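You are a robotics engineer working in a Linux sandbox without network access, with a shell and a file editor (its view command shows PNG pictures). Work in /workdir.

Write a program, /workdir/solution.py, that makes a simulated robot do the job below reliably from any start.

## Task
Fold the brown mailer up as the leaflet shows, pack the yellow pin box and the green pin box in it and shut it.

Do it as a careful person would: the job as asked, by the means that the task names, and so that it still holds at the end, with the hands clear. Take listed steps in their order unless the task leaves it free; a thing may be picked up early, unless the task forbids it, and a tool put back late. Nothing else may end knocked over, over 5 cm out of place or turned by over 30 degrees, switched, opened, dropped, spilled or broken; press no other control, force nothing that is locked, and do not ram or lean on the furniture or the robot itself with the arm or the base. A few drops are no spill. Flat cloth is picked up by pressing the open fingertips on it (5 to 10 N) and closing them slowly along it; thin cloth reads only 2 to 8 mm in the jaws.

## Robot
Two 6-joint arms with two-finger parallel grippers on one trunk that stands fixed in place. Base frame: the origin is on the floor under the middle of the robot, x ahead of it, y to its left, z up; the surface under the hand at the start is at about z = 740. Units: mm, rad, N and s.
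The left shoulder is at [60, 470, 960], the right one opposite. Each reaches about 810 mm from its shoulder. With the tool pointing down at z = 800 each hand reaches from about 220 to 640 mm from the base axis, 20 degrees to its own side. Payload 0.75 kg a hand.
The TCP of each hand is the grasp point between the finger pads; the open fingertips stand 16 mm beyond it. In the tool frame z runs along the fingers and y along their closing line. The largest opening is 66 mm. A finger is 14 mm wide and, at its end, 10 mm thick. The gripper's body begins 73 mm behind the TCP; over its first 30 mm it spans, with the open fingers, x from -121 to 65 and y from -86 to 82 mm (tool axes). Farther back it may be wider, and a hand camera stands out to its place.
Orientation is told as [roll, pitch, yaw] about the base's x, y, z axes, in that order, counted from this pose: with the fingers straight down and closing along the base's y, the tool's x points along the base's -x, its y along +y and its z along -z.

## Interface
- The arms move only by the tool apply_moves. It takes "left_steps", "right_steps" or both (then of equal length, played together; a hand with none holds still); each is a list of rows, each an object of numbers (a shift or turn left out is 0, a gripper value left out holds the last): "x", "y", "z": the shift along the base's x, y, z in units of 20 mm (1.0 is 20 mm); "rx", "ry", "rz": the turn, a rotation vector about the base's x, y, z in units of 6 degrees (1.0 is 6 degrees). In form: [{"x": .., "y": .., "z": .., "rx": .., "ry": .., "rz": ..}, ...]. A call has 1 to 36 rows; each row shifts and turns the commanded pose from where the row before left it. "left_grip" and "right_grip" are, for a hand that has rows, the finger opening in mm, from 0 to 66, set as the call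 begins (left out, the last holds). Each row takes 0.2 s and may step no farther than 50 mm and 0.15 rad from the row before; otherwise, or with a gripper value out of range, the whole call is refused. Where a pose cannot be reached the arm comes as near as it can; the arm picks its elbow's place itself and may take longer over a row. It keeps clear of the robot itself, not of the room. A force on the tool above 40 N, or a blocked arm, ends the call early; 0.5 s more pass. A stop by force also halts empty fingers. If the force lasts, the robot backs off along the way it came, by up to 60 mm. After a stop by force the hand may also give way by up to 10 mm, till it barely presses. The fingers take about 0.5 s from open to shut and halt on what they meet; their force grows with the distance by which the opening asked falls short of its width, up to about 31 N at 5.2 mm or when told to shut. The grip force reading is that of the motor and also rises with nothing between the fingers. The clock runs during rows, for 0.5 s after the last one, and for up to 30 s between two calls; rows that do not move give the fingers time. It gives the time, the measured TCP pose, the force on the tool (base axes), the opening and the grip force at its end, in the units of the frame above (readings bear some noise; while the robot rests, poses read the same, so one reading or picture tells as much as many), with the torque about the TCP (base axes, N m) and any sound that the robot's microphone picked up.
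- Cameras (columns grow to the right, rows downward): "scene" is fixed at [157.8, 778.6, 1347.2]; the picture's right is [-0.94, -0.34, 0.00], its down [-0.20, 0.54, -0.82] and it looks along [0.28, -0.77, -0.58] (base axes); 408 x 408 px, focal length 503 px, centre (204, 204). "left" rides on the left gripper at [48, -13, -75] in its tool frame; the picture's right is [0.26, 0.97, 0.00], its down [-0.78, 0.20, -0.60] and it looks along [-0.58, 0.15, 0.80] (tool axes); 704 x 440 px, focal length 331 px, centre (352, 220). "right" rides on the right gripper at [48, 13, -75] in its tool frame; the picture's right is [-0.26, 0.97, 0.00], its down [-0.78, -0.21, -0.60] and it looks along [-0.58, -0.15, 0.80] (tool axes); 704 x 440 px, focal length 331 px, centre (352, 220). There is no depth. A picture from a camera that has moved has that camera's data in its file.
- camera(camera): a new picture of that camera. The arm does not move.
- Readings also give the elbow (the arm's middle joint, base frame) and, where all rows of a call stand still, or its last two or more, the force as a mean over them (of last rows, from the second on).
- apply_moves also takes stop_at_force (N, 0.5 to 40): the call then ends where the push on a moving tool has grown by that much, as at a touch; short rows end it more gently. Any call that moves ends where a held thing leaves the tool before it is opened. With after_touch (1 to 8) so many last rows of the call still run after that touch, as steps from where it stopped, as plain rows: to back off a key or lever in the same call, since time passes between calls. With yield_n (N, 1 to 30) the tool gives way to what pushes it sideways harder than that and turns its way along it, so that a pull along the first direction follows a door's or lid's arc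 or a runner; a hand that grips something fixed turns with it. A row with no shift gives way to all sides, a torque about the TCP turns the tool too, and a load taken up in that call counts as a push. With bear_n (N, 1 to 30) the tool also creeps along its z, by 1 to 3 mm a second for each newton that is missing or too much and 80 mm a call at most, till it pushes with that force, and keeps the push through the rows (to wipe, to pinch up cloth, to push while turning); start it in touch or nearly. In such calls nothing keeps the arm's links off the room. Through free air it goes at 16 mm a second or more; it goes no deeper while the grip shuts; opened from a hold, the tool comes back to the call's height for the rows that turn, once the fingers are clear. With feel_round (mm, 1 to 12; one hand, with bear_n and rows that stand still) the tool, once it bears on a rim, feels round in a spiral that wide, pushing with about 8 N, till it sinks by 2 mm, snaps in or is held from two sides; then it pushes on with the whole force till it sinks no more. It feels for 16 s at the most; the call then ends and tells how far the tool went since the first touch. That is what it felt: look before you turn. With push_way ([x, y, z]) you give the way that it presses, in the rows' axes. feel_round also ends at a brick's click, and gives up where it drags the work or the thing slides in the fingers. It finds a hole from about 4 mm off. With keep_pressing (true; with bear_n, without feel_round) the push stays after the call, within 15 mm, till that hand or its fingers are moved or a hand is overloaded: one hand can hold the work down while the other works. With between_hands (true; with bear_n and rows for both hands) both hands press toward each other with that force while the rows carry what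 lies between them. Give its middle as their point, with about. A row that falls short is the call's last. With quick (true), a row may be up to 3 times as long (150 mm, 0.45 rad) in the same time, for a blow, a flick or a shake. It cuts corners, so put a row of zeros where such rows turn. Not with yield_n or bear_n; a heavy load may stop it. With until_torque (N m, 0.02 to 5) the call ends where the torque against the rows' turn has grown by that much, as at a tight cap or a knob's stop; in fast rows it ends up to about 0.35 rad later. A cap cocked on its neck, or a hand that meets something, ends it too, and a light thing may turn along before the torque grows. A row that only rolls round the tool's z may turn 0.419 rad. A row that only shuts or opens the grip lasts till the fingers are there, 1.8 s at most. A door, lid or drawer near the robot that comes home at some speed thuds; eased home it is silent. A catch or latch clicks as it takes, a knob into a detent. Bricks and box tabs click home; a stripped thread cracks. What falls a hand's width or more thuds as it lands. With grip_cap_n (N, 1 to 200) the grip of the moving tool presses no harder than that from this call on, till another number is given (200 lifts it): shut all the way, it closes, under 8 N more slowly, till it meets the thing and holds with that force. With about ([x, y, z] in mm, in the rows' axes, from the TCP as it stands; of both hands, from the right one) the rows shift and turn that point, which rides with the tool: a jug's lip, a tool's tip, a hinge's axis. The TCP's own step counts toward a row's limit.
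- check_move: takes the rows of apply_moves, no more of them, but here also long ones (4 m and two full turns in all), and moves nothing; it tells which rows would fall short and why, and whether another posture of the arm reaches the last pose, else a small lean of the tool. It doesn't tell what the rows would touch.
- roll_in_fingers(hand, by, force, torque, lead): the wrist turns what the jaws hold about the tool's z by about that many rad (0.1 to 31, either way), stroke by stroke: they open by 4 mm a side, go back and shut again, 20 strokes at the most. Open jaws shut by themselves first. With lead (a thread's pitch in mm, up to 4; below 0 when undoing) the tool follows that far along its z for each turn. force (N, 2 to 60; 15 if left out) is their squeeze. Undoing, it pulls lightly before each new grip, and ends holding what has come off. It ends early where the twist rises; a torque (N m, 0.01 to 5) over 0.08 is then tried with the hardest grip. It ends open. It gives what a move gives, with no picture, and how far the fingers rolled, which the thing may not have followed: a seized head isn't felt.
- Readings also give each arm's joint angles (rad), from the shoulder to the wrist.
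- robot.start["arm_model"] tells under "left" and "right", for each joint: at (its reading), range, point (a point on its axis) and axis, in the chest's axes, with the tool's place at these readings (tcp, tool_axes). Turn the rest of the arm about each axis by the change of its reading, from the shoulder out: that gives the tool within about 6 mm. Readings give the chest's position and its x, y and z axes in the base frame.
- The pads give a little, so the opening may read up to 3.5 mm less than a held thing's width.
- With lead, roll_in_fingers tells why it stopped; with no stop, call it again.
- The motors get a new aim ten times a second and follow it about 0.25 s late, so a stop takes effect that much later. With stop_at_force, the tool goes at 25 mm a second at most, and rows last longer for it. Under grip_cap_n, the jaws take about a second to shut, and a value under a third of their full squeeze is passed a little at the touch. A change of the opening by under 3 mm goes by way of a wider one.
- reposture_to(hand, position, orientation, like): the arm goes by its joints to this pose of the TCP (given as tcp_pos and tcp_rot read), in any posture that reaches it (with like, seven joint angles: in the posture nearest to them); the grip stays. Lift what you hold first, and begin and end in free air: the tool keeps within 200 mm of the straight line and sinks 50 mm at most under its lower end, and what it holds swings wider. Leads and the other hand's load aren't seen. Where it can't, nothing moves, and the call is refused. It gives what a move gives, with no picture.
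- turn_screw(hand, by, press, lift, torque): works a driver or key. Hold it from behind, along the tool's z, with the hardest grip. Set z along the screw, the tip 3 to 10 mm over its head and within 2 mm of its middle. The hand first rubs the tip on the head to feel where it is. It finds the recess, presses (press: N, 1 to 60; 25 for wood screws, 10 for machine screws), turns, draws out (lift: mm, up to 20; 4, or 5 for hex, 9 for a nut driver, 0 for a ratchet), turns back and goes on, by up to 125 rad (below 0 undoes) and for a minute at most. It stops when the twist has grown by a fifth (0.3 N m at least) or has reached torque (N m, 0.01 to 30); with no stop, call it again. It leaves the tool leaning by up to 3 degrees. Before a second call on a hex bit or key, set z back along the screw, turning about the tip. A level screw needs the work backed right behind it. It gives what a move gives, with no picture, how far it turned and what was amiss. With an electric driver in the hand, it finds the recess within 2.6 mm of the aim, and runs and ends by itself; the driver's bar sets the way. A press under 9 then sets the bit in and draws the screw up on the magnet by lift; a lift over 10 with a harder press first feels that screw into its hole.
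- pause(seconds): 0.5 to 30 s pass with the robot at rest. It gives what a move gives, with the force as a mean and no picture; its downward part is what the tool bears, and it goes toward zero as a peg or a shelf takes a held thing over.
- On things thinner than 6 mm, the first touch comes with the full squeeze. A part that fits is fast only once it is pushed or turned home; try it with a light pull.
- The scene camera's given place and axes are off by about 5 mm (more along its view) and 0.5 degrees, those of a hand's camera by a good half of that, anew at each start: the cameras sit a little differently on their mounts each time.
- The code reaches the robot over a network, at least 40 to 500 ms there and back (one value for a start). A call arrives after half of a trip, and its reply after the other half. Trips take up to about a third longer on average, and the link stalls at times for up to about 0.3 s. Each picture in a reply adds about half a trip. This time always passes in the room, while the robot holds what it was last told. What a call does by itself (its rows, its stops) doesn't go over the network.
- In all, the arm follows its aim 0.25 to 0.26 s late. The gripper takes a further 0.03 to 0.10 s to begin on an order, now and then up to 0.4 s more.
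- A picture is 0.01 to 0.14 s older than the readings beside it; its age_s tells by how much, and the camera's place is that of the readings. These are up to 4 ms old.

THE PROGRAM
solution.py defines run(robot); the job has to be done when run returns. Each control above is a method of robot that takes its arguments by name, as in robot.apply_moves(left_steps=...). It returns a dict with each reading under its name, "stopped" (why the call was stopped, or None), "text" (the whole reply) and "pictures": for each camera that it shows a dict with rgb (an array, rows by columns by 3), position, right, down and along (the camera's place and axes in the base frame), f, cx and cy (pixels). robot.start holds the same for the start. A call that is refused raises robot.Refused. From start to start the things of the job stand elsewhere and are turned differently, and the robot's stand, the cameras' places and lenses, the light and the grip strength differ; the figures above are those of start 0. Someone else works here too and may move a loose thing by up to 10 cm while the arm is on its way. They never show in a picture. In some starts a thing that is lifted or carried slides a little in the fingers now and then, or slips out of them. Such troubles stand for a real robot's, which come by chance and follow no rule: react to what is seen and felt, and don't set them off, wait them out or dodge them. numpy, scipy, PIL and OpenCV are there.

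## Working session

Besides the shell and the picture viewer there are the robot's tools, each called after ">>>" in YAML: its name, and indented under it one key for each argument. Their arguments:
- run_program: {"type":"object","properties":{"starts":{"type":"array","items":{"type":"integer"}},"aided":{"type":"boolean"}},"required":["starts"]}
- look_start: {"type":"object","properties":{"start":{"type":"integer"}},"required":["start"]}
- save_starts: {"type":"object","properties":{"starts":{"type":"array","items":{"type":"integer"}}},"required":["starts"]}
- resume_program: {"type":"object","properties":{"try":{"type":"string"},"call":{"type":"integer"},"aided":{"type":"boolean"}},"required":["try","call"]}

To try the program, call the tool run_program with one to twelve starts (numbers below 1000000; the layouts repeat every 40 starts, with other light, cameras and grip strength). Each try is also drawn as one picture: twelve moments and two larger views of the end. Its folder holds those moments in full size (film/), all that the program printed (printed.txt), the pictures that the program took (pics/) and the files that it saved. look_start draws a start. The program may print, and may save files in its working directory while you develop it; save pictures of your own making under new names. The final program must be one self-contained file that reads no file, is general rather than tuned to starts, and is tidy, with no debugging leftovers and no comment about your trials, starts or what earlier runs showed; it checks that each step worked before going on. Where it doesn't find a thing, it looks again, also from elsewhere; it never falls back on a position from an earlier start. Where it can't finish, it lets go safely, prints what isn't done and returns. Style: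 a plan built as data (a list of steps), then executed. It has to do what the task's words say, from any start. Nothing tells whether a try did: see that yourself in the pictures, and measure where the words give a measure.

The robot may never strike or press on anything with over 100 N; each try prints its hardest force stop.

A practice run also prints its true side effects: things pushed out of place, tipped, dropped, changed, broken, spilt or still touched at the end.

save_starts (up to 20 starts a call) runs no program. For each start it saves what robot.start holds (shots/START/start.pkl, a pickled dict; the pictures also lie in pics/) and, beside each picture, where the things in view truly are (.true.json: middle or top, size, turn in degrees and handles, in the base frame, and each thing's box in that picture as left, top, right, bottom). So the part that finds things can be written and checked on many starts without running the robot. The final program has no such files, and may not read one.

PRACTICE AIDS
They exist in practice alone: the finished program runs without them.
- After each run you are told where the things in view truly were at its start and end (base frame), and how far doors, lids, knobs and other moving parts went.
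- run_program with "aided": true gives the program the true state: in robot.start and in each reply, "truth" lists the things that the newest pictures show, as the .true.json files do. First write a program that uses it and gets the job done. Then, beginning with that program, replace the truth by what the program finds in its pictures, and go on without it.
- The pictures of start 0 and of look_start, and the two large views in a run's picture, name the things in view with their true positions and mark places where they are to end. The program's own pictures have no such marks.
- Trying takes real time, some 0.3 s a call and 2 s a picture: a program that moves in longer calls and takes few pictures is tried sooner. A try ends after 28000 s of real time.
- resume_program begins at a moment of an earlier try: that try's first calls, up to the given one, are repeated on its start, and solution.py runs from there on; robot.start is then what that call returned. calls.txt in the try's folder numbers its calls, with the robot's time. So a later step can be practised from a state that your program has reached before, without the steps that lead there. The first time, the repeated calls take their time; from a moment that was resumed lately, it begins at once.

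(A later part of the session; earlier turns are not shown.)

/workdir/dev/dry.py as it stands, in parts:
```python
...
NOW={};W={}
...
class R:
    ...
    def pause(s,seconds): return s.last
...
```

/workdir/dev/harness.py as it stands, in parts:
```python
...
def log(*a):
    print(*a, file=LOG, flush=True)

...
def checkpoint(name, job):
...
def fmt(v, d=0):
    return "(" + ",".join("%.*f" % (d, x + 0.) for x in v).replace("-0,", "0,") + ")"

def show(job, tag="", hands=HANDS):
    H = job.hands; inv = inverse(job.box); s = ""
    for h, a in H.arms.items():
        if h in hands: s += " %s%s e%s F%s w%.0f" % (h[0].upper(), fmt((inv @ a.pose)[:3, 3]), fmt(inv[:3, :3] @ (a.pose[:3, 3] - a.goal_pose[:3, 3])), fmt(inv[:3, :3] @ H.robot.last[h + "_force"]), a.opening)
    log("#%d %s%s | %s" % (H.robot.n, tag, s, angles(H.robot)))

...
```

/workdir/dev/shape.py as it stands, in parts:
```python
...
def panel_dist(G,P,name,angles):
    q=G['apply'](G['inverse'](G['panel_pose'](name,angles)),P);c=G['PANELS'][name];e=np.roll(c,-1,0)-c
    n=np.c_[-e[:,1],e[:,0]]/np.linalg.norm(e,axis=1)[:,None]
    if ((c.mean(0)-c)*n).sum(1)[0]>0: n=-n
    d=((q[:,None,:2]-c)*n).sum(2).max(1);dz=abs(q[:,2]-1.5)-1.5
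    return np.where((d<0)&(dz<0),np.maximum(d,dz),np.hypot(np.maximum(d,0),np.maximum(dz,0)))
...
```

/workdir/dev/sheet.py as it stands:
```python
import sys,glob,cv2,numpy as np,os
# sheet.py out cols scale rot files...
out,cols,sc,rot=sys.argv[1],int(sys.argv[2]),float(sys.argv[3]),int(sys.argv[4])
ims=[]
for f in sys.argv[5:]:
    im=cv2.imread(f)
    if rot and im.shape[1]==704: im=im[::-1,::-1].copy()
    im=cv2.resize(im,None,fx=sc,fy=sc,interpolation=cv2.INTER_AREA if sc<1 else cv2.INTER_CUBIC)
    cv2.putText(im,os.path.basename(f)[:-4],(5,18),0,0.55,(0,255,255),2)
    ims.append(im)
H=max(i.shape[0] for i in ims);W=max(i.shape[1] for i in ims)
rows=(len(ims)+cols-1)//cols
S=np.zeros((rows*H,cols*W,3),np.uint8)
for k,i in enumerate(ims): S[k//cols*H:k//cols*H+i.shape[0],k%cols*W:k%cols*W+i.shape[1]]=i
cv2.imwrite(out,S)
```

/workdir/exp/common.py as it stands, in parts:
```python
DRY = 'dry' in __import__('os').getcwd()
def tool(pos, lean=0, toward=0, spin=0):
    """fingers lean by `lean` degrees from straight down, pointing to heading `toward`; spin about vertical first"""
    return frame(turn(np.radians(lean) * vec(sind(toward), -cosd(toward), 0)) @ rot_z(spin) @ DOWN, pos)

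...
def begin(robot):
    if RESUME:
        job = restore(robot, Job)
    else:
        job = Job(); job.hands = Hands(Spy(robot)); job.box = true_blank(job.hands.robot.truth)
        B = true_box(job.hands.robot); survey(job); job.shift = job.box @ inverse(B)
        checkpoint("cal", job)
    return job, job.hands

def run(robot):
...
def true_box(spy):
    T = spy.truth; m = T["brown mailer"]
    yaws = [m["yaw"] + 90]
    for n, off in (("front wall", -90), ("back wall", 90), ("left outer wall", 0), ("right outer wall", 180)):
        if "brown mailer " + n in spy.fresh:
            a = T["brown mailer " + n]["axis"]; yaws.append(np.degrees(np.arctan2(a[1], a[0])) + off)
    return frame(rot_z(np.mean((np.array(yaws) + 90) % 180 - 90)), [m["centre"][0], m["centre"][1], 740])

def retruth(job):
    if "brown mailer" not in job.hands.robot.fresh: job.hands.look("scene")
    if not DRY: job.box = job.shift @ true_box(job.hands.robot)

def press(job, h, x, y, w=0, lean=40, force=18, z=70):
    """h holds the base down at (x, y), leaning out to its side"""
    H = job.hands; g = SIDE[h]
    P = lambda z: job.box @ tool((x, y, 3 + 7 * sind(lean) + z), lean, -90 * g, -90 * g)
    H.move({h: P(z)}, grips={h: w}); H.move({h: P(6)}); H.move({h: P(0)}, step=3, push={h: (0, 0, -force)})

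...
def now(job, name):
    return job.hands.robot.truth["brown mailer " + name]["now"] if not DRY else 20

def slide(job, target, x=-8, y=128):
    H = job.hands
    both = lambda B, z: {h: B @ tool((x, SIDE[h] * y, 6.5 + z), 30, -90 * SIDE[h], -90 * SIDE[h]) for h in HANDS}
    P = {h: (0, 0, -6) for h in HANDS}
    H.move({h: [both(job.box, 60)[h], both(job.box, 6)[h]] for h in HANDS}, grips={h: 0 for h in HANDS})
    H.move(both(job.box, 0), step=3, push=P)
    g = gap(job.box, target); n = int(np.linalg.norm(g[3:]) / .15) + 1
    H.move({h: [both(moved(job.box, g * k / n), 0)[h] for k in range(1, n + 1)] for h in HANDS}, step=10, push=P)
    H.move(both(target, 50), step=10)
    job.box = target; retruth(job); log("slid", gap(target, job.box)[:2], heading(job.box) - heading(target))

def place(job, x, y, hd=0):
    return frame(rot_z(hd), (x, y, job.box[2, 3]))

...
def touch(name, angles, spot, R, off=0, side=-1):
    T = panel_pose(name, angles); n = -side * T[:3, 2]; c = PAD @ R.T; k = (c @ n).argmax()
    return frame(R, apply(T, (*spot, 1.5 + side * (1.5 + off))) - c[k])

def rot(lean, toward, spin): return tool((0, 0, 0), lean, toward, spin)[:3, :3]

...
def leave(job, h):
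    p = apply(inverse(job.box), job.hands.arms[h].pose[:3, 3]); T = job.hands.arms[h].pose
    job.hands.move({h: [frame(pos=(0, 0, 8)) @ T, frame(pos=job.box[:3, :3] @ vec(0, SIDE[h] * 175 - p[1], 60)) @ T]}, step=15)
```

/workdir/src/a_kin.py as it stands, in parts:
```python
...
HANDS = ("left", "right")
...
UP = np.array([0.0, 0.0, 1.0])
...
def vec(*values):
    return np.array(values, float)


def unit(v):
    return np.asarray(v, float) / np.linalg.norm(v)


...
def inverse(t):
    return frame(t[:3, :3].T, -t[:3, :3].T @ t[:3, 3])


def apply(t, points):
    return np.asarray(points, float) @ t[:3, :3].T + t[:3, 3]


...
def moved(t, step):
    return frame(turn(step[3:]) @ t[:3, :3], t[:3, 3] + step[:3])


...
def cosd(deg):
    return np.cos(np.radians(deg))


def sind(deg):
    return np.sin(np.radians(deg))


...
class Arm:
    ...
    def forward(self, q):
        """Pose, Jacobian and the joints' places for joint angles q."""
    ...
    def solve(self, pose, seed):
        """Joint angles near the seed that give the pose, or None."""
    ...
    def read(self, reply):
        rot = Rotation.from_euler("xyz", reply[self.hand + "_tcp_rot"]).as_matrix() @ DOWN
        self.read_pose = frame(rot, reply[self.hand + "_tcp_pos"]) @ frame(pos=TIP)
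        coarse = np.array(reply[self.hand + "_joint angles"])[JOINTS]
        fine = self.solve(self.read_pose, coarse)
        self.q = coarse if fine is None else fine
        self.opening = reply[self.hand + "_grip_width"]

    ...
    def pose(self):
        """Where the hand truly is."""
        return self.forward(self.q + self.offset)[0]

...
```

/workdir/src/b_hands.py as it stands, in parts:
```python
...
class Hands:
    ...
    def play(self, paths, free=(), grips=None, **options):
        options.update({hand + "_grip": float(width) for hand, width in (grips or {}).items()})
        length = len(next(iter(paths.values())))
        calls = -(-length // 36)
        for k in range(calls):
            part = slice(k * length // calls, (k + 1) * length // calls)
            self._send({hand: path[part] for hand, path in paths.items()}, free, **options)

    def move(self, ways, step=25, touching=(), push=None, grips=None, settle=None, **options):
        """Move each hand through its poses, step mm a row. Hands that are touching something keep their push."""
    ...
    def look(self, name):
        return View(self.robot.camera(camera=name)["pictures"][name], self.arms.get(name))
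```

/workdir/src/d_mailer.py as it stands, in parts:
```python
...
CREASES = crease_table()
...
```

```bash
cd /workdir; cat dev/harness.py dev/build.py dev/dry.py dev/pre.py dev/last.sh
```

```text
# ================================================================== development harness
import pickle, base64, sys, time
np.set_printoptions(precision=1, suppress=True, linewidth=200)
LOG = open("log.txt", "w")
def log(*a):
    print(*a, file=LOG, flush=True)

class Spy:
    def __init__(self, robot, n=0):
        self.r, self.n, self.start, self.Refused = robot, n, robot.start, robot.Refused
        self.truth = {t["name"]: t for t in robot.start.get("truth", [])}
        self.fresh = set(self.truth)
        self.last = robot.start
    def __getattr__(self, name):
        f = getattr(self.r, name)
        def call(**kw):
            self.n += 1
            r = f(**kw)
            self.last = {**self.last, **r}
            new = {t["name"]: t for t in r.get("truth", [])}
            self.truth.update(new); self.fresh = set(new)
            return r
        return call

SHORT = {"front wall": "F", "back wall": "B", "lid": "L", "tuck flap": "T", "left front ear": "lfe", "right front ear": "rfe",
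         "left back ear": "lbe", "right back ear": "rbe", "left outer wall": "lo", "left wall top": "lt", "left inner wall": "li",
         "right outer wall": "ro", "right wall top": "rt", "right inner wall": "ri", "left lid wing": "lw", "right lid wing": "rw"}
def angles(spy, every=False):
    out = []
    for k, s in SHORT.items():
        n = "brown mailer " + k
        if n in spy.truth and (every or abs(spy.truth[n]["now"]) > 1):
            out.append("%s%s=%.0f" % ("" if n in spy.fresh else "?", s, spy.truth[n]["now"]))
    m = spy.truth.get("brown mailer")
    if m: out.append("%sM=%s/%s/%s" % ("" if "brown mailer" in spy.fresh else "?", fmt(m["centre"]), int(m["yaw"]), m["tilt"]))
    return " ".join(out)

def true_blank(truth):
    m = truth["brown mailer"]
    return frame(rot_z((m["yaw"] + 90 + 90) % 180 - 90), [m["centre"][0], m["centre"][1], 740])

def checkpoint(name, job):
    spy = job.hands.robot
    job.hands.robot = None
    reply, job.hands.reply = job.hands.reply, None
    state = dict(job.__dict__); state["hands"] = dict(job.hands.__dict__)
    state["hands"]["arms"] = {h: a.__dict__ for h, a in job.hands.arms.items()}
    state = {k: v for k, v in state.items() if k not in ("views", "sightings")}
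    pickle.dump((spy.n, state, spy.truth), open("ck_%s.pkl" % name, "wb"))
    job.hands.robot, job.hands.reply = spy, reply
    log("== checkpoint", name, "call", spy.n, "time", spy.last["time"])

def restore(robot, cls):
    n, state, truth = pickle.loads(base64.b64decode(RESUME))
    job = cls.__new__(cls); job.__dict__.update(state)
    job.hands = Hands.__new__(Hands); job.hands.__dict__.update(state["hands"])
    job.hands.arms = {}
    for h, d in state["hands"]["arms"].items():
        job.hands.arms[h] = Arm.__new__(Arm); job.hands.arms[h].push = np.zeros(3); job.hands.arms[h].__dict__.update(d)
    job.hands.robot = Spy(robot, n); job.hands.reply = robot.start
    truth.update(job.hands.robot.truth); job.hands.robot.truth = truth
    return job

def fmt(v, d=0):
    return "(" + ",".join("%.*f" % (d, x + 0.) for x in v).replace("-0,", "0,") + ")"

def show(job, tag="", hands=HANDS):
    H = job.hands; inv = inverse(job.box); s = ""
    for h, a in H.arms.items():
        if h in hands: s += " %s%s e%s F%s w%.0f" % (h[0].upper(), fmt((inv @ a.pose)[:3, 3]), fmt(inv[:3, :3] @ (a.pose[:3, 3] - a.goal_pose[:3, 3])), fmt(inv[:3, :3] @ H.robot.last[h + "_force"]), a.opening)
    log("#%d %s%s | %s" % (H.robot.n, tag, s, angles(H.robot)))

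SERVO = []
_learn = Arm.learn
def learn(self, before):
    SERVO.append((self.hand, before, self.q.copy(), self.goal.copy(), self.aim.copy(), self.slip.copy(), self.servo.copy(), self.opening))
    pickle.dump(({h: a for h, a in [(self.hand, None)]}, SERVO), open("servo.pkl", "wb"))
    _learn(self, before)
Arm.learn = learn
# build.py exp/file.py [runs/NNN/ck_x.pkl]
import sys,glob,base64,pickle
src=''.join(open(f).read() for f in sorted(glob.glob('src/*.py')))
if len(sys.argv)>1:
    src+=open('dev/harness.py').read()
    src+='\nRESUME=%r\n'%(base64.b64encode(open(sys.argv[2],'rb').read()).decode() if len(sys.argv)>2 else None)
    if len(sys.argv)>2: print('resume at call',pickle.load(open(sys.argv[2],'rb'))[0])
    src+=open('exp/common.py').read()+open(sys.argv[1]).read()
compile(src,'solution.py','exec')
open('solution.py','w').write(src)
# dry run of solution.py on an ideal robot: dry.py START
import sys,pickle,os,numpy as np,runpy,traceback
from scipy.spatial.transform import Rotation as Rot
os.makedirs('/tmp/dry',exist_ok=True);st=pickle.load(open(f'/workdir/shots/{sys.argv[1]}/start.pkl','rb'))
import json
st['truth']=[t for c in('scene','left','right') for t in json.load(open(f'/workdir/shots/{sys.argv[1]}/pics/000_{c}.true.json'))['things']]
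os.chdir('/tmp/dry');G=runpy.run_path('/workdir/solution.py');G=G['run'].__globals__
cur={}
orig=G['Arm'].rows_for
def rows_for(self,path):
    cur[self.hand]=(self,path);return orig(self,path)
G['Arm'].rows_for=rows_for
G['Arm'].learn=lambda s,b:None
sys.path.insert(0,'/workdir/dev');import shape
from scipy.spatial import cKDTree
NOW={};W={}
def cloud(a,q,w):
    T,J,pts=a.forward(q+a.offset);B=G['apply'](T,shape.body(a.hand));F=G['apply'](T,shape.fingers(w))
    ring=np.array([[np.cos(t),np.sin(t)] for t in np.arange(0,6.28,.5)]);ax=G["unit"](pts[3]-pts[4]);u=np.cross(ax,[0,0,1]);u/=np.linalg.norm(u);v=np.cross(ax,u)
    A=np.vstack([pts[4]+ax*s+32*ring@np.array([u,v]) for s in range(0,280,12)])
    return F,np.vstack([B,A])
def check(n,k,last):
    worst={}
    for i in range(max(len(cur[h][1]) for h in('left','right') if h+'_steps' in k)):
        for h in('left','right'):
            if h+'_steps' in k: NOW[h]=cloud(cur[h][0],cur[h][1][i],k.get(h+'_grip',last[h+'_grip_width']))
        for h in NOW:
            P=np.vstack(NOW[h])
            for name,d in(('shelf',np.maximum(P[:,0]-188,np.maximum(P[:,2]-838,792-P[:,2])).min()),('table',NOW[h][1][:,2].min()-740-5)):
                worst[h+' '+name]=min(worst.get(h+' '+name,99),d)
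        if len(NOW)==2: worst['hands']=min(worst.get('hands',99),cKDTree(np.vstack(NOW['left'])).query(np.vstack(NOW['right']),distance_upper_bound=40)[0].min()-12)
    bad={k:round(v) for k,v in worst.items() if v<0}
    if bad:
        f=[x for x in traceback.extract_stack() if x.filename.endswith('solution.py')];key=[(x.line[:70]) for x in f if x.name not in('move','play','_send','call','grip')][-1];W.setdefault(key,{}).update({k:min(v,W.get(key,{}).get(k,0)) for k,v in bad.items()})
class R:
    class Refused(Exception):pass
    start=st;last={k:v for k,v in st.items() if k!='pictures'};rows=0
    def apply_moves(s,**k):
        r=dict(s.last);check(0,k,r)
        for h in('left','right'):
            if h+'_steps' in k:
                a,p=cur[h];T=a.forward(p[-1])[0]@G['frame'](pos=-G['TIP']);n=len(p);assert 0<n<=36
                r[h+'_tcp_pos']=list(T[:3,3]);r[h+'_tcp_rot']=list(Rot.from_matrix(T[:3,:3]@G['DOWN']).as_euler('xyz'))
                r[h+'_joint angles']=list(np.insert(p[-1],2,0));r[h+'_grip_width']=k.get(h+'_grip',r[h+'_grip_width'])
        r['time']+=.2*n+.7;s.last=r;return r
    def camera(s,camera): return {'pictures':st['pictures']}
    def pause(s,seconds): return s.last
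if G.get('RESUME'):
    import base64
    state=pickle.loads(base64.b64decode(G['RESUME']))[1]
    for h,d in state['hands']['arms'].items():
        T=d['read_pose']@G['frame'](pos=-G['TIP'])
        R.last[h+'_tcp_pos']=list(T[:3,3]);R.last[h+'_tcp_rot']=list(Rot.from_matrix(T[:3,:3]@G['DOWN']).as_euler('xyz'));R.last[h+'_joint angles']=list(np.insert(d['q'],2,0));R.last[h+'_grip_width']=d['opening']
r=R()
try: G['run'](r);print('dry ok, time',round(r.last['time']))
except BaseException: print(traceback.format_exc()[-900:]);os.system('tail -2 log.txt')
for k,v in W.items(): print('WARN',v,k)
import sys,pickle,glob
sys.path.insert(0,'dev');import shape
exec(''.join(open(f).read() for f in sorted(glob.glob('src/*.py'))));exec(open('exp/common.py').read().split('class Job')[0])
np.set_printoptions(precision=2,suppress=True,linewidth=200)
st=pickle.load(open('shots/38/start.pkl','rb'));A={h:Arm(st,h) for h in HANDS}
ang=shape.ang
def clear(*a,**k): return shape.clear(globals(),*a,**k)
def chain(h,box,poses,seed=None):
    """follow poses (mailer frame) from home; list of joint vectors or None"""
    a=A[h];q=a.home.copy() if seed is None else seed;last=a.forward(q)[0];out=[]
    for T in poses:
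        g=gap(last,box@T);n=int(max(np.linalg.norm(g[:3])/30,np.linalg.norm(g[3:])/.12))+1;r=q
        for s in np.arange(1,n+1)/n:
            r2=a.solve(moved(last,g*s),r)
            if r2 is None or abs(r2-r).max()>.7: r=None;break
            r=r2
        out.append(r)
        if r is not None: q,last=r,box@T
    return out
def margin(h,q):
    if q is None: return 'X'
    m=np.minimum(q-Arm.LOWER,Arm.UPPER-q);j=m.argmin();return 'j%d:%.2f'%(j,m[j])
def BOX(x,y,hd=0): return frame(rot_z(hd),(x,y,740))
PAD=np.array([[x,y,0] for x in(-7,7) for y in(-9.5,9.5)])
def touch(name,angles,spot,R,off=0,side=-1):
    T=panel_pose(name,angles);n=-side*T[:3,2];c=PAD@R.T;k=(c@n).argmax()
    return frame(R,apply(T,(*spot,1.5+side*(1.5+off)))-c[k])
def mind(h,T,w,angles,names):
    P=np.vstack([apply(T,shape.fingers(w)),apply(T,shape.body(h))]);G=globals()
    return {k:shape.panel_dist(G,P,shape.LONG[k],angles).min() for k in names}
def tablegap(h,T): return apply(T,shape.body(h))[:,2].min()
R=$(ls -d runs/* | tail -1); cat $R/log.txt
[ -n "$1" ] && python dev/sheet.py dev/s.png ${2:-3} $1 1 $(ls $R/pics/*.png | grep -v 000_ | tail -${3:-12})
```

>>> resume_program:
  try: "runs/031_start38"
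  call: 55
  aided: true

```text
start 38: the program ran to its end; ended at 153 s after 26 calls; force stops 0; side effects: pin mailer is still touched; pin mailer left back ear is still touched; picture: runs/032_start38/film.png
truly, at the start (base frame, mm): brown mailer middle [343.0, 13.0, 741.0], turned -92.0 degrees; yellow pin box middle [388.0, 283.0, 748.0], turned -130.0 degrees; brown mailer inside top [347.0, 12.0, 743.0], turned -92.0 degrees; green pin box middle [416.0, -288.0, 748.0], turned 139.0 degrees; brown mailer left outer wall middle [347.0, 133.0, 741.0], turned to -0.0 degrees (shut 90.0, open 0.0); brown mailer left wall top middle [348.0, 164.0, 741.0], turned to -0.0 degrees (shut 90.0, open 0.0); brown mailer left front ear middle [269.0, 127.0, 741.0], turned to -0.0 degrees (shut 90.0, open 0.0); brown mailer left inner wall middle [349.0, 194.0, 741.0], turned to -0.0 degrees (shut 90.0, open 0.0); brown mailer left back ear middle [424.0, 123.0, 741.0], turned to 0.0 degrees (shut 90.0, open 0.0); brown mailer front wall middle [265.0, 15.0, 741.0], turned to 0.0 degrees (shut 90.0, open 0.0); brown mailer back wall middle [423.0, 10.0, 741.0], turned to -0.0 degrees (shut 90.0, open 0.0); brown mailer left lid wing middle [503.0, 110.0, 741.0], turned to 0.0 degrees (shut 90.0, open 0.0); brown mailer right wall top middle [339.0, -139.0, 741.0], turned to -0.0 degrees (shut 90.0, open 0.0); brown mailer right outer wall middle [340.0, -108.0, 741.0], turned to -0.0 degrees (shut 90.0, open 0.0); brown mailer right inner wall middle [338.0, -169.0, 741.0], turned to -0.0 degrees (shut 90.0, open 0.0); brown mailer right back ear middle [418.0, -102.0, 741.0], turned to 0.0 degrees (shut 90.0, open 0.0)
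truly, at the end (base frame, mm): brown mailer middle [381.0, -11.0, 741.0], turned -91.0 degrees; yellow pin box middle [388.0, 283.0, 748.0], turned -130.0 degrees; brown mailer inside top [385.0, -11.0, 743.0], turned -91.0 degrees; green pin box middle [416.0, -288.0, 748.0], turned 139.0 degrees; brown mailer left outer wall middle [384.0, 110.0, 742.0], turned to 0.1 degrees (shut 90.0, open 0.0); brown mailer left back ear middle [443.0, 100.0, 766.0], turned to -5.1 degrees (shut 90.0, open 0.0); brown mailer left wall top middle [385.0, 141.0, 742.0], turned to 0.4 degrees (shut 90.0, open 0.0); brown mailer front wall middle [303.0, -9.0, 742.0], turned to 1.3 degrees (shut 90.0, open 0.0); brown mailer left inner wall middle [385.0, 171.0, 742.0], turned to -0.0 degrees (shut 90.0, open 0.0); brown mailer left front ear middle [306.0, 103.0, 742.0], turned to 0.5 degrees (shut 90.0, open 0.0); brown mailer left lid wing middle [460.0, 89.0, 844.0], turned to 0.4 degrees (shut 90.0, open 0.0); brown mailer back wall middle [439.0, -12.0, 768.0], turned to 76.1 degrees (shut 90.0, open 0.0); brown mailer lid middle [458.0, -13.0, 843.0], turned to 0.2 degrees (shut 90.0, open 0.0); brown mailer right front ear middle [301.0, -122.0, 742.0], turned to 0.0 degrees (shut 90.0, open 0.0); brown mailer right outer wall middle [379.0, -132.0, 742.0], turned to -0.0 degrees (shut 90.0, open 0.0); brown mailer tuck flap middle [475.0, -13.0, 915.0], turned to 0.1 degrees (shut 90.0, open 0.0)
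truly, parts that move: brown mailer left outer wall turns from 90 (shut) to 0 (open) degrees: -0 at the start, -0 to 3 on the way, 0.1 at the end; brown mailer left wall top turns from 90 (shut) to 0 (open) degrees: -0 at the start, -0 to 0.4 on the way, 0.4 at the end; brown mailer left front ear turns from 90 (shut) to 0 (open) degrees: -0 at the start, -0 to 2.4 on the way, 0.5 at the end; brown mailer left inner wall turns from 90 (shut) to 0 (open) degrees: -0 at the start, -0 to -0 on the way, -0 at the end; brown mailer left back ear turns from 90 (shut) to 0 (open) degrees: 0 at the start, -13.2 to 1.4 on the way, -5.1 at the end; brown mailer front wall turns from 90 (shut) to 0 (open) degrees: 0 at the start, 0 to 1.3 on the way, 1.3 at the end; brown mailer back wall turns from 90 (shut) to 0 (open) degrees: -0 at the start, -0 to 142.4 on the way, 76.1 at the end; brown mailer left lid wing turns from 90 (shut) to 0 (open) degrees: 0 at the start, -1.3 to 1.4 on the way, 0.4 at the end
TROUBLE right hand out of reach, approached as far as the arm can: row 4 (row 4: the arm would meet the robot's body; short by 6.0 mm and 0.0 rad) fold_front(job); checkpoint("front", job)
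```

```bash
cd /workdir; sh dev/last.sh; ls runs/032_start38 runs/032_start38/film
```

```text
#58 a95 L(-39,87,8) e(1,-3,-1) F(-2,4,18) w50 R(57,-72,41) e(-2,2,-1) F(15,8,-12) w0 | B=97 lbe=-1 rbe=-1 ?lw=-2 rw=4 M=(313,-30,742)/-93/0
#59 a125 L(-39,87,8) e(1,-3,-1) F(-1,4,19) w50 R(34,-71,39) e(1,-3,-6) F(16,7,-11) w0 | B=128 lfe=1 lbe=-2 rbe=-1 lo=2 lw=1 rw=4 M=(312,-31,744)/-94/1
#60 a160 L(-39,87,8) e(1,-3,-1) F(-2,5,18) w50 R(26,-72,29) e(9,-4,5) F(15,-3,5) w0 | B=140 lbe=-6 rbe=-5 lw=1 rw=4 M=(311,-31,741)/-94/0
#62  | B=142 lbe=-13 ?rbe=-13 rw=4 M=(311,-31,741)/-94/0
#64  L(-39,87,8) e(1,-3,-1) F(-1,3,18) w50 R(91,-158,38) e(0,0,-1) F(13,5,-12) w0 | ?B=84 lbe=-1 rbe=-1 rw=4 M=(312,-31,741)/-94/0
== checkpoint back call 65 time 123.8
slid [-11.6  -1.4] -1.7528682967339462
== checkpoint slid2 call 69 time 132.9
#72  L(17,85,8) e(1,1,-1) F(-12,8,23) w28 R(10,-124,58) e(1,2,2) F(2,1,-9) w0 | B=77 lbe=-4 rbe=-1 rw=4 M=(381,-10,741)/-91/0
#77 edge d-2.9 -2.9 floor 0.3 0.2 R(-116,34,0) e(-1,-1,1) F(0,15,12) w0 | B=76 lbe=-5 rbe=-1 ?rw=4 M=(381,-10,741)/-91/0
#78 pry R(-87,36,44) e(11,1,5) F(-2,-2,-8) w0 | F=1 B=76 lbe=-5 rbe=-1 ?rw=4 M=(382,-11,741)/-91/0
#79 pried R(-95,36,71) e(0,1,1) F(2,-2,-8) w0 | F=1 B=76 lbe=-5 rbe=-1 ?rw=4 M=(381,-11,741)/-91/0
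TROUBLE right hand out of reach, approached as far as the arm can: row 4 (row 4: the arm would meet the robot's body; short by 6.0 mm and 0.0 rad)
runs/032_start38:
calls.txt
ck_back.pkl
ck_slid2.pkl
film
film.png
log.txt
pics
printed.txt
servo.pkl
solution.py

runs/032_start38/film:
00_45s.png
01_50s.png
02_62s.png
03_70s.png
04_81s.png
05_86s.png
06_101s.png
07_107s.png
08_124s.png
09_131s.png
10_149s.png
11_153s.png
```

View /workdir/runs/032_start38/film.png

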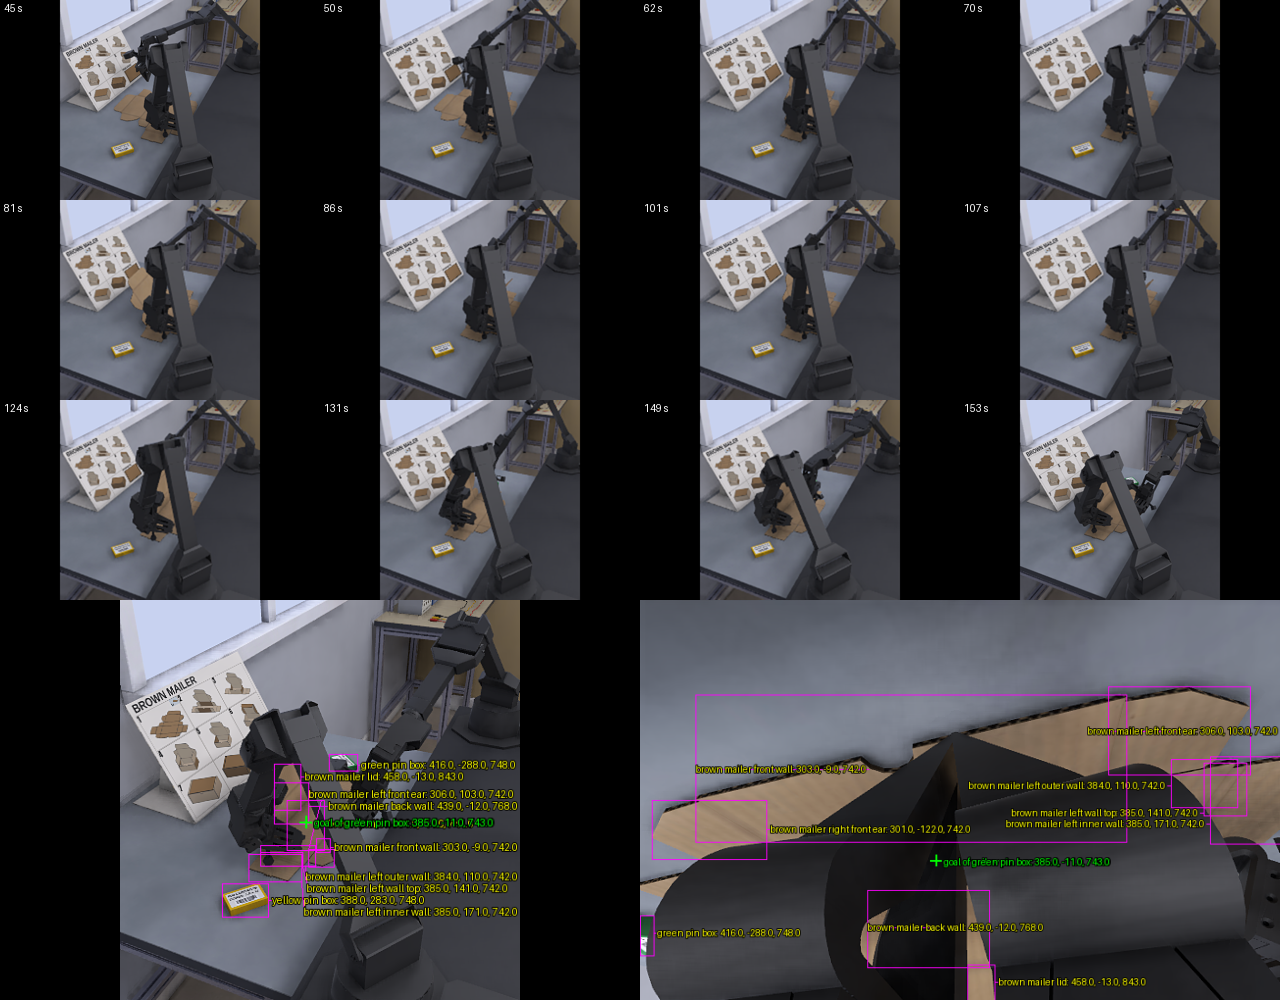

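```bash
cd /workdir; cat runs/031_start38/log.txt | tail -8; ls runs/032_start38/pics | head -30; tail -32 runs/032_start38/calls.txt | cut -c1-150; cat dev/shape.py
```

```text
#47  L(-40,86,8) e(1,-3,-1) F(-2,3,19) w50 R(99,-76,27) e(1,-2,0) F(-15,-10,7) w0 | B=53 lfe=2 lbe=-1 lo=3 rw=6 M=(318,-27,745)/-90/2
#48 a90 L(-40,86,8) e(1,-3,-1) F(-2,4,20) w50 R(65,-75,39) e(2,0,-1) F(19,8,-12) w0 | B=81 lfe=3 lbe=-3 lo=3 rw=4 M=(316,-28,746)/-91/3
#49 a120 L(-40,86,8) e(1,-3,-1) F(-1,4,18) w50 R(41,-73,40) e(3,-5,-5) F(19,3,-10) w0 | B=109 lfe=2 lbe=-1 lo=2 rw=4 M=(313,-30,744)/-93/2
#50 a138 L(-41,86,8) e(1,-3,-1) F(-1,4,18) w50 R(31,-73,31) e(3,-5,-5) F(17,2,-6) w0 | B=125 lbe=-1 rw=4 M=(313,-30,741)/-93/0
#51 a155 L(-41,86,8) e(1,-3,-1) F(-2,4,19) w50 R(28,-72,26) e(5,-3,1) F(13,0,1) w0 | B=135 lbe=-2 rbe=-1 lw=-1 rw=4 M=(313,-30,741)/-93/0
#53  | B=136 lbe=-3 rbe=-3 lw=-2 rw=3 M=(313,-30,741)/-93/0
#55  L(-41,86,8) e(1,-3,-1) F(-1,4,18) w50 R(87,-145,39) e(1,3,1) F(14,7,-12) w0 | B=78 lbe=-1 rbe=-1 ?lw=-2 rw=3 M=(313,-30,741)/-93/0
== checkpoint back call 55 time 100.1
075_left.json
075_left.png
085_left.json
085_left.png
087_left.json
087_left.png
50 86.0 s apply_moves
51 87.0 s apply_moves
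52 94.8 s pause
53 94.9 s camera
54 99.3 s apply_moves
55 99.5 s camera
56 100.6 s apply_moves
57 103.2 s apply_moves
58 104.9 s apply_moves
59 106.7 s apply_moves
60 108.4 s apply_moves
61 116.1 s pause
62 116.3 s camera
63 121.1 s apply_moves
64 121.3 s camera
65 123.8 s apply_moves
66 126.7 s apply_moves
67 128.1 s apply_moves
68 130.9 s apply_moves
69 132.9 s apply_moves
70 134.5 s apply_moves
71 135.6 s apply_moves
72 136.8 s apply_moves
73 140.7 s apply_moves
74 142.3 s apply_moves
75 143.6 s apply_moves
76 145.1 s apply_moves
77 146.1 s apply_moves
78 148.9 s apply_moves
79 150.3 s apply_moves
80 151.6 s apply_moves
81 153.2 s apply_moves
# gripper surface points in the fingertip frame (dev only)
import numpy as np
def boxpts(x0,x1,y0,y1,s0,s1,d=6):
    g=np.stack(np.meshgrid(*[np.linspace(a,b,max(2,int(abs(b-a)/d)+1)) for a,b in((x0,x1),(y0,y1),(-s0,-s1))],indexing='ij'),-1)
    m=np.zeros(g.shape[:3],bool);m[[0,-1]]=1;m[:,[0,-1]]=1;m[:,:,[0,-1]]=1
    return g[m]
def fingers(w):
    P=[]
    for s in np.r_[0:20:2,20:90:4]:
        x0=np.interp(s,[0,70,75,89],[-5,-34,-25,-25]);x1=np.interp(s,[0,50,66,75,89],[5,14,27,18,18])
        y0=min(.138*s,8);y1=np.interp(s,[0,22,50,68,89],[1.7,12.5,22,26,26])
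        for g in(1,-1): P.append(boxpts(x0,x1,g*(w/2+y0),g*(w/2+y1),s,s,4))
    return np.vstack([np.vstack(P)+[3,0,1]]+[boxpts(-7,7,g*w/2,g*(w/2+9),0,30,3) for g in(1,-1)])
def body(hand):
    g=-1 if hand=='left' else 1
    return np.vstack([boxpts(-36,22,-80,80,89,120),boxpts(-38,14,-30,30,120,150),boxpts(-122,-65,-27,27,108,155),boxpts(-65,-35,-10,10,128,150),boxpts(20,62,g*13-13,g*13+13,85,110),boxpts(-35,35,-35,35,150,240,10)])+[3,0,1]
def panel_dist(G,P,name,angles):
    q=G['apply'](G['inverse'](G['panel_pose'](name,angles)),P);c=G['PANELS'][name];e=np.roll(c,-1,0)-c
    n=np.c_[-e[:,1],e[:,0]]/np.linalg.norm(e,axis=1)[:,None]
    if ((c.mean(0)-c)*n).sum(1)[0]>0: n=-n
    d=((q[:,None,:2]-c)*n).sum(2).max(1);dz=abs(q[:,2]-1.5)-1.5
    return np.where((d<0)&(dz<0),np.maximum(d,dz),np.hypot(np.maximum(d,0),np.maximum(dz,0)))
LONG={"F":"front wall","B":"back wall","L":"lid","T":"tuck flap"}
for h in('left','right'):
    for k,n in dict(fe='front ear',be='back ear',o='outer wall',t='wall top',i='inner wall',w='lid wing').items(): LONG[h[0]+k]=h+' '+n
def ang(**k): return {LONG[a]:v for a,v in k.items()}
def clear(G,h,T,w,angles,lim=6,skip=()):
    """T in mailer frame; returns panels nearer than lim: name:(fingers, body)"""
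    F=G['apply'](T,fingers(w));B=G['apply'](T,body(h));out={}
    for k,n in list(LONG.items())+[('base','base')]:
        if k in skip: continue
        a,b=panel_dist(G,F,n,angles).min(),panel_dist(G,B,n,angles).min()
        if a<lim: out[k]=round(a)
        if b<lim: out[k+'^']=round(b)
    if min(F[:,2].min()+2,B[:,2].min()-8)<0: out['table']=(round(F[:,2].min()),round(B[:,2].min()))
    return out
```

```bash
cd /workdir; cat >> exp/common.py <<'EOF'

def insist(job, h, pose, push, tol=2, most=28, tries=4):
    H = job.hands; arm = H.arms[h]; push = np.array(push, float)
    for _ in range(tries):
        error = pose[:3, 3] - arm.pose[:3, 3]
        if np.linalg.norm(error) < tol: break
        jac = arm.forward(arm.q)[1][:3]
        push = push + np.linalg.solve(jac @ (jac / arm.STIFFNESS).T, error) * .8
        push *= min(1, most / np.linalg.norm(push))
        H.move({h: pose}, step=3, push={h: push}); show(job, "insist " + fmt(job.box[:3, :3].T @ push), [h])
    return push

def watch(job, cam, times=(1, 2, 4, 8)):
    for t in times:
        job.hands.robot.pause(seconds=t); job.hands.look(cam); show(job, "t%.0f" % job.hands.robot.last["time"], [])
EOF
cat > exp/e7.py <<'EOF'
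def main(robot):
    job, H = begin(robot)
    H.look("left"); show(job); watch(job, "left", (4, 8)); retruth(job)
    def behind(a, off=0, y=-76):
        lean, toward = np.interp(a, (64, 110, 155), (61, 58, 50)), np.interp(a, (64, 110, 155), (121, 121, 112))
        r = np.interp(a, (50, 120, 155), (50, 45, 45))
        return job.box @ touch("back wall", {"back wall": a}, (51.5 + r, y), rot(lean, toward, toward), off)
    a0 = now(job, "back wall") if not DRY else 75
    H.move({"right": behind(a0, 14, -160)}, grips={"right": 0}); H.move({"right": behind(a0, 8)}, step=10)
    F = lambda a, k=1: k * .058 * a * job.box[:3, :3] @ vec(-sind(a), 0, cosd(a))
    for part in ((a0, 95, 110, 125, 135),):
        H.move({"right": [behind(a) for a in part]}, step=6, push={"right": F(part[-1])}); show(job, "a%d" % part[-1])
    push = insist(job, "right", behind(135), F(135), tol=3)
    H.look("left"); H.look("scene")
    leave(job, "left"); H.look("left"); show(job)
    H.move({"right": [behind(a) for a in (150, 162)]}, step=4, push={"right": push}); show(job, "162")
    insist(job, "right", behind(162), push)
    watch(job, "left", (1, 6))
    H.move({"right": [behind(a) for a in (130, 110, 90)] + [behind(80, 8), behind(80, 20, -160)]}, step=10, touching=HANDS); H.look("left"); show(job)
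    watch(job, "left", (1, 2, 4, 8, 16))
    retruth(job); checkpoint("back", job)
EOF
python dev/build.py exp/e7.py runs/031_start38/ck_back.pkl; python dev/dry.py 38
```

```text
resume at call 55
dry ok, time 15
```

>>> resume_program:
  try: "runs/031_start38"
  call: 55
  aided: true

```text
start 38: the program ran to its end; ended at 184 s after 34 calls; force stops 0; side effects: none; picture: runs/033_start38/film.png
truly, at the start (base frame, mm): brown mailer middle [343.0, 13.0, 741.0], turned -92.0 degrees; yellow pin box middle [388.0, 283.0, 748.0], turned -130.0 degrees; brown mailer inside top [347.0, 12.0, 743.0], turned -92.0 degrees; green pin box middle [416.0, -288.0, 748.0], turned 139.0 degrees; brown mailer left outer wall middle [347.0, 133.0, 741.0], turned to -0.0 degrees (shut 90.0, open 0.0); brown mailer left wall top middle [348.0, 164.0, 741.0], turned to -0.0 degrees (shut 90.0, open 0.0); brown mailer left front ear middle [269.0, 127.0, 741.0], turned to -0.0 degrees (shut 90.0, open 0.0); brown mailer left inner wall middle [349.0, 194.0, 741.0], turned to -0.0 degrees (shut 90.0, open 0.0); brown mailer left back ear middle [424.0, 123.0, 741.0], turned to 0.0 degrees (shut 90.0, open 0.0); brown mailer front wall middle [265.0, 15.0, 741.0], turned to 0.0 degrees (shut 90.0, open 0.0); brown mailer back wall middle [423.0, 10.0, 741.0], turned to -0.0 degrees (shut 90.0, open 0.0); brown mailer left lid wing middle [503.0, 110.0, 741.0], turned to 0.0 degrees (shut 90.0, open 0.0); brown mailer right wall top middle [339.0, -139.0, 741.0], turned to -0.0 degrees (shut 90.0, open 0.0); brown mailer right outer wall middle [340.0, -108.0, 741.0], turned to -0.0 degrees (shut 90.0, open 0.0); brown mailer right inner wall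 middle [338.0, -169.0, 741.0], turned to -0.0 degrees (shut 90.0, open 0.0); brown mailer right back ear middle [418.0, -102.0, 741.0], turned to 0.0 degrees (shut 90.0, open 0.0)
truly, at the end (base frame, mm): brown mailer middle [297.0, -27.0, 741.0], turned -98.0 degrees; yellow pin box middle [388.0, 283.0, 748.0], turned -130.0 degrees; brown mailer inside top [301.0, -28.0, 743.0], turned -98.0 degrees; brown mailer right back ear middle [338.0, -146.0, 767.0], turned to -11.4 degrees (shut 90.0, open 0.0); brown mailer left inner wall middle [322.0, 153.0, 742.0], turned to -0.0 degrees (shut 90.0, open 0.0); brown mailer left wall top middle [317.0, 123.0, 742.0], turned to 0.2 degrees (shut 90.0, open 0.0); brown mailer right lid wing middle [337.0, -135.0, 847.0], turned to 3.6 degrees (shut 90.0, open 0.0); brown mailer left outer wall middle [313.0, 93.0, 742.0], turned to 0.0 degrees (shut 90.0, open 0.0); brown mailer left front ear middle [235.0, 95.0, 742.0], turned to 0.7 degrees (shut 90.0, open 0.0); brown mailer left lid wing middle [366.0, 66.0, 847.0], turned to 0.8 degrees (shut 90.0, open 0.0); brown mailer left back ear middle [369.0, 76.0, 767.0], turned to -11.4 degrees (shut 90.0, open 0.0); brown mailer right wall top middle [276.0, -178.0, 742.0], turned to 0.0 degrees (shut 90.0, open 0.0); brown mailer right inner wall middle [272.0, -207.0, 742.0], turned to -0.0 degrees (shut 90.0, open 0.0); brown mailer right outer wall middle [280.0, -147.0, 742.0], turned to 0.0 degrees (shut 90.0, open 0.0); brown mailer back wall middle [349.0, -34.0, 769.0], turned to 87.5 degrees (shut 90.0, open 0.0); brown mailer lid middle [352.0, -35.0, 846.0], turned to 0.5 degrees (shut 90.0, open 0.0)
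truly, parts that move: brown mailer left outer wall turns from 90 (shut) to 0 (open) degrees: -0 at the start, -0 to 0.2 on the way, 0 at the end; brown mailer left wall top turns from 90 (shut) to 0 (open) degrees: -0 at the start, -0 to 0.2 on the way, 0.2 at the end; brown mailer left front ear turns from 90 (shut) to 0 (open) degrees: -0 at the start, -0 to 0.7 on the way, 0.7 at the end; brown mailer left inner wall turns from 90 (shut) to 0 (open) degrees: -0 at the start, -0 to -0 on the way, -0 at the end; brown mailer left back ear turns from 90 (shut) to 0 (open) degrees: 0 at the start, -27 to 0 on the way, -11.4 at the end; brown mailer front wall turns from 90 (shut) to 0 (open) degrees: 0 at the start, 0 to 0 on the way, 0 at the end; brown mailer back wall turns from 90 (shut) to 0 (open) degrees: -0 at the start, -0 to 147.5 on the way, 87.5 at the end; brown mailer left lid wing turns from 90 (shut) to 0 (open) degrees: 0 at the start, 0 to 1.3 on the way, 0.8 at the end
```

```bash
cd /workdir; sh dev/last.sh
```

```text
#56  L(-41,86,8) e(1,-3,-1) F(0,3,18) w50 R(87,-145,39) e(1,3,1) F(15,7,-11) w0 | B=78 lbe=-1 rbe=-1 ?lw=-2 rw=4 M=(313,-30,741)/-93/0
#58 t105 | B=78 lbe=-1 rbe=-1 ?lw=-2 rw=4 M=(313,-30,741)/-93/0
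#60 t114 | B=78 lbe=-1 rbe=-1 ?lw=-2 rw=4 M=(313,-30,741)/-93/0
#63 a135 L(-40,87,8) e(1,-3,-1) F(-2,4,19) w50 R(29,-72,34) e(1,-4,-6) F(17,6,-10) w0 | B=135 lbe=-1 rbe=-1 lw=1 rw=4 M=(311,-31,742)/-94/0
#64 insist (-11,2,2) R(26,-67,40) e(-2,1,0) F(12,6,-11) w0 | B=132 lbe=-1 rbe=-1 lw=1 rw=4 M=(311,-31,742)/-94/0
#68  L(-39,174,69) e(1,-1,1) F(9,-6,-10) w50 R(22,-65,43) e(-5,3,3) F(9,5,-7) w0 | B=126 lbe=-1 rbe=-1 rw=4 M=(306,-29,741)/-95/0
#69 162 L(-39,175,69) e(0,0,1) F(7,-5,-10) w50 R(14,-62,32) e(-2,6,9) F(6,0,13) w0 | B=139 lbe=-4 rbe=-4 rw=4 M=(304,-27,741)/-95/0
#70 insist (-3,-1,-9) R(15,-63,29) e(-1,5,7) F(4,7,14) w0 | B=141 lbe=-9 rbe=-9 rw=4 M=(304,-27,741)/-95/0
#71 insist (3,-7,-16) R(16,-65,28) e(-1,4,5) F(3,7,16) w0 | B=142 ?lbe=-9 rbe=-12 rw=4 M=(304,-28,741)/-95/0
#72 insist (7,-10,-22) R(15,-66,26) e(-1,2,3) F(3,10,21) w0 | B=144 ?lbe=-9 rbe=-16 rw=4 M=(304,-28,741)/-95/0
#73 insist (9,-12,-24) R(16,-66,24) e(0,2,2) F(-9,2,22) w0 | B=145 ?lbe=-9 rbe=-18 rw=4 M=(304,-28,741)/-95/0
#75 t135 | B=146 lbe=-21 rbe=-21 ?rw=4 M=(304,-28,741)/-95/0
#77 t142 | B=148 lbe=-27 rbe=-27 ?rw=4 M=(304,-29,741)/-95/0
#79  L(-40,175,71) e(-1,0,3) F(3,-2,-6) w50 R(92,-159,38) e(1,-1,-1) F(14,5,-12) w0 | B=88 lbe=-11 rbe=-11 rw=4 M=(297,-27,741)/-98/0
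#81 t149 | B=88 lbe=-11 rbe=-11 rw=4 M=(297,-27,741)/-98/0
#83 t152 | B=88 lbe=-11 rbe=-11 rw=4 M=(297,-27,741)/-98/0
#85 t157 | B=88 lbe=-11 rbe=-11 rw=4 M=(297,-27,741)/-98/0
#87 t166 | B=88 lbe=-11 rbe=-11 rw=4 M=(297,-27,741)/-98/0
#89 t184 | B=88 lbe=-11 rbe=-11 rw=4 M=(297,-27,741)/-98/0
== checkpoint back call 89 time 183.5
```

```bash
cd /workdir; python - <<'EOF'
import re
s=open('dev/dry.py').read()
s=s.replace("        if len(NOW)==2:","""        job=G.get('JOB')
        if job is not None and hasattr(job,'angles'):
            for h in NOW:
                if h+'_steps' in k:
                    P=G['apply'](G['inverse'](job.box),np.vstack(NOW[h]))
                    for kk,nn in shape.LONG.items():
                        if G['panel_pose'](nn,job.angles)[2,2]<.99 or G['panel_pose'](nn,job.angles)[2,3]>9:
                            worst[h[0]+':'+kk]=min(worst.get(h[0]+':'+kk,99),shape.panel_dist(G,P,nn,job.angles).min()-3)
        if len(NOW)==2:""")
open('dev/dry.py','w').write(s)
s=open('exp/common.py').read()
s=s.replace("""    return job, job.hands
""","""    global JOB
    JOB = job; job.angles = {k: job.hands.robot.truth["brown mailer " + k]["now"] for k in CREASES if "brown mailer " + k in job.hands.robot.truth}
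    return job, job.hands
""")
s=s.replace("""    if not DRY: job.box = job.shift @ true_box(job.hands.robot)
""","""    if not DRY:
        job.box = job.shift @ true_box(job.hands.robot)
        job.angles = {k: job.hands.robot.truth["brown mailer " + k]["now"] for k in CREASES if "brown mailer " + k in job.hands.robot.truth}
""")
s=s.replace("""    H.move(both(target, 50), step=10)
""","""    job.box = target
    H.move(both(target, 50), step=10)
""").replace("""    H.move({h: [both(moved(job.box, g * k / n), 0)[h] for k in range(1, n + 1)] for h in HANDS}, step=10, push=P)
""","""    P = {h: vec(0, 0, -6) + 5 * unit(both(target, 0)[h][:3, 3] - both(job.box, 0)[h][:3, 3]) for h in HANDS}
    angles, job.angles = job.angles, {}
    H.move({h: [both(moved(job.box, g * k / n), 0)[h] for k in range(1, n + 1)] for h in HANDS}, step=10, push=P); job.angles = angles; show(job, "slid")
""")
open('exp/common.py','w').write(s)
EOF
cat > exp/e8.py <<'EOF'
def pry2(job, h, edge, inward, length, top=40, spin=0, half=9.5, force=10, lean=2):
    H = job.hands; inward = vec(*inward, 0); edge = vec(*edge, 0); arm = H.arms[h]
    toward = np.degrees(np.arctan2(-inward[1], -inward[0]))
    P = lambda d, z: job.box @ tool(edge + inward * (d - half) + UP * z, lean, toward, spin)
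    def where():
        p = apply(inverse(job.box), H.arms[h].pose[:3, 3]); return (p - edge) @ inward + half, p[2]
    way = [float(x) for x in job.box[:3, :3] @ inward]
    H.move({h: P(-8, 40)}, grips={h: 0}); H.move({h: P(-7, 4)}, step=12); show(job, "above", [h])
    H.move({h: P(-6, -1)}, step=2, push={h: -1 * UP}); show(job, "down", [h])
    H.play({h: [arm.goal] * 10}, bear_n=force, push_way=way); show(job, "bear d%.1f z%.1f" % where(), [h]); log(H.reply["text"][:200])
    H.look(h)
    d, floor = where()
    arc = lambda a: P(d + length * (1 - cosd(a)), floor + length * sind(a))
    for part in ((2, 4, 6), (9, 12, 16), np.linspace(22, top, 4)):
        H.move({h: [arc(a) for a in part]}, step=4, push={h: (0, 0, 0)}, bear_n=force, push_way=way); show(job, "pry d%.1f z%.1f" % where(), [h])
    d, z = where()
    H.move({h: [P(d - 6, z + 7), P(d - 8, z + 25)]}, step=10); show(job, "pried", [h]); log(arm.servo[:3])

def main(robot):
    job, H = begin(robot)
    retruth(job)
    H.move({"right": job.box @ tool((60, -185, 60), 45, 100, 100)})
    slide(job, place(job, 410, -10), x=-22); 
    press(job, "left", 17, 84, 28, 52, 22, z=40); retruth(job); show(job); checkpoint("hold", job)
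    pry2(job, "right", (-106.3, 35), (1, 0), 54.8, half=7); retruth(job)
EOF
python dev/build.py exp/e8.py runs/033_start38/ck_back.pkl; sed -i "s/r\['time'\]+=.2\*n+.7;/r['time']+=.2*n+.7;r['text']='';/" dev/dry.py; python dev/dry.py 38
```

```text
resume at call 89
dry ok, time 29
WARN {'right shelf': -17} H.move({h: [both(job.box, 60)[h], both(job.box, 6)[h]] for h in HANDS}
WARN {'right shelf': -18} H.move(both(job.box, 0), step=3, push=P)
WARN {'right shelf': -9} H.move({h: [both(moved(job.box, g * k / n), 0)[h] for k in range(1, n 
```

```bash
cd /workdir; sed -i 's/6.5 + z), 30, -90 \* SIDE\[h\], -90 \* SIDE\[h\])/7.5 + z), 30, -90 * SIDE[h], 0)/' exp/common.py; sed -i 's/, x=-22); /, x=-5)/; s/tool((60, -185, 60), 45, 100, 100)/tool((50, -185, 70), 40, 100, 40)/' exp/e8.py; python dev/build.py exp/e8.py runs/033_start38/ck_back.pkl; python dev/dry.py 38
```

```text
resume at call 89
dry ok, time 33
```

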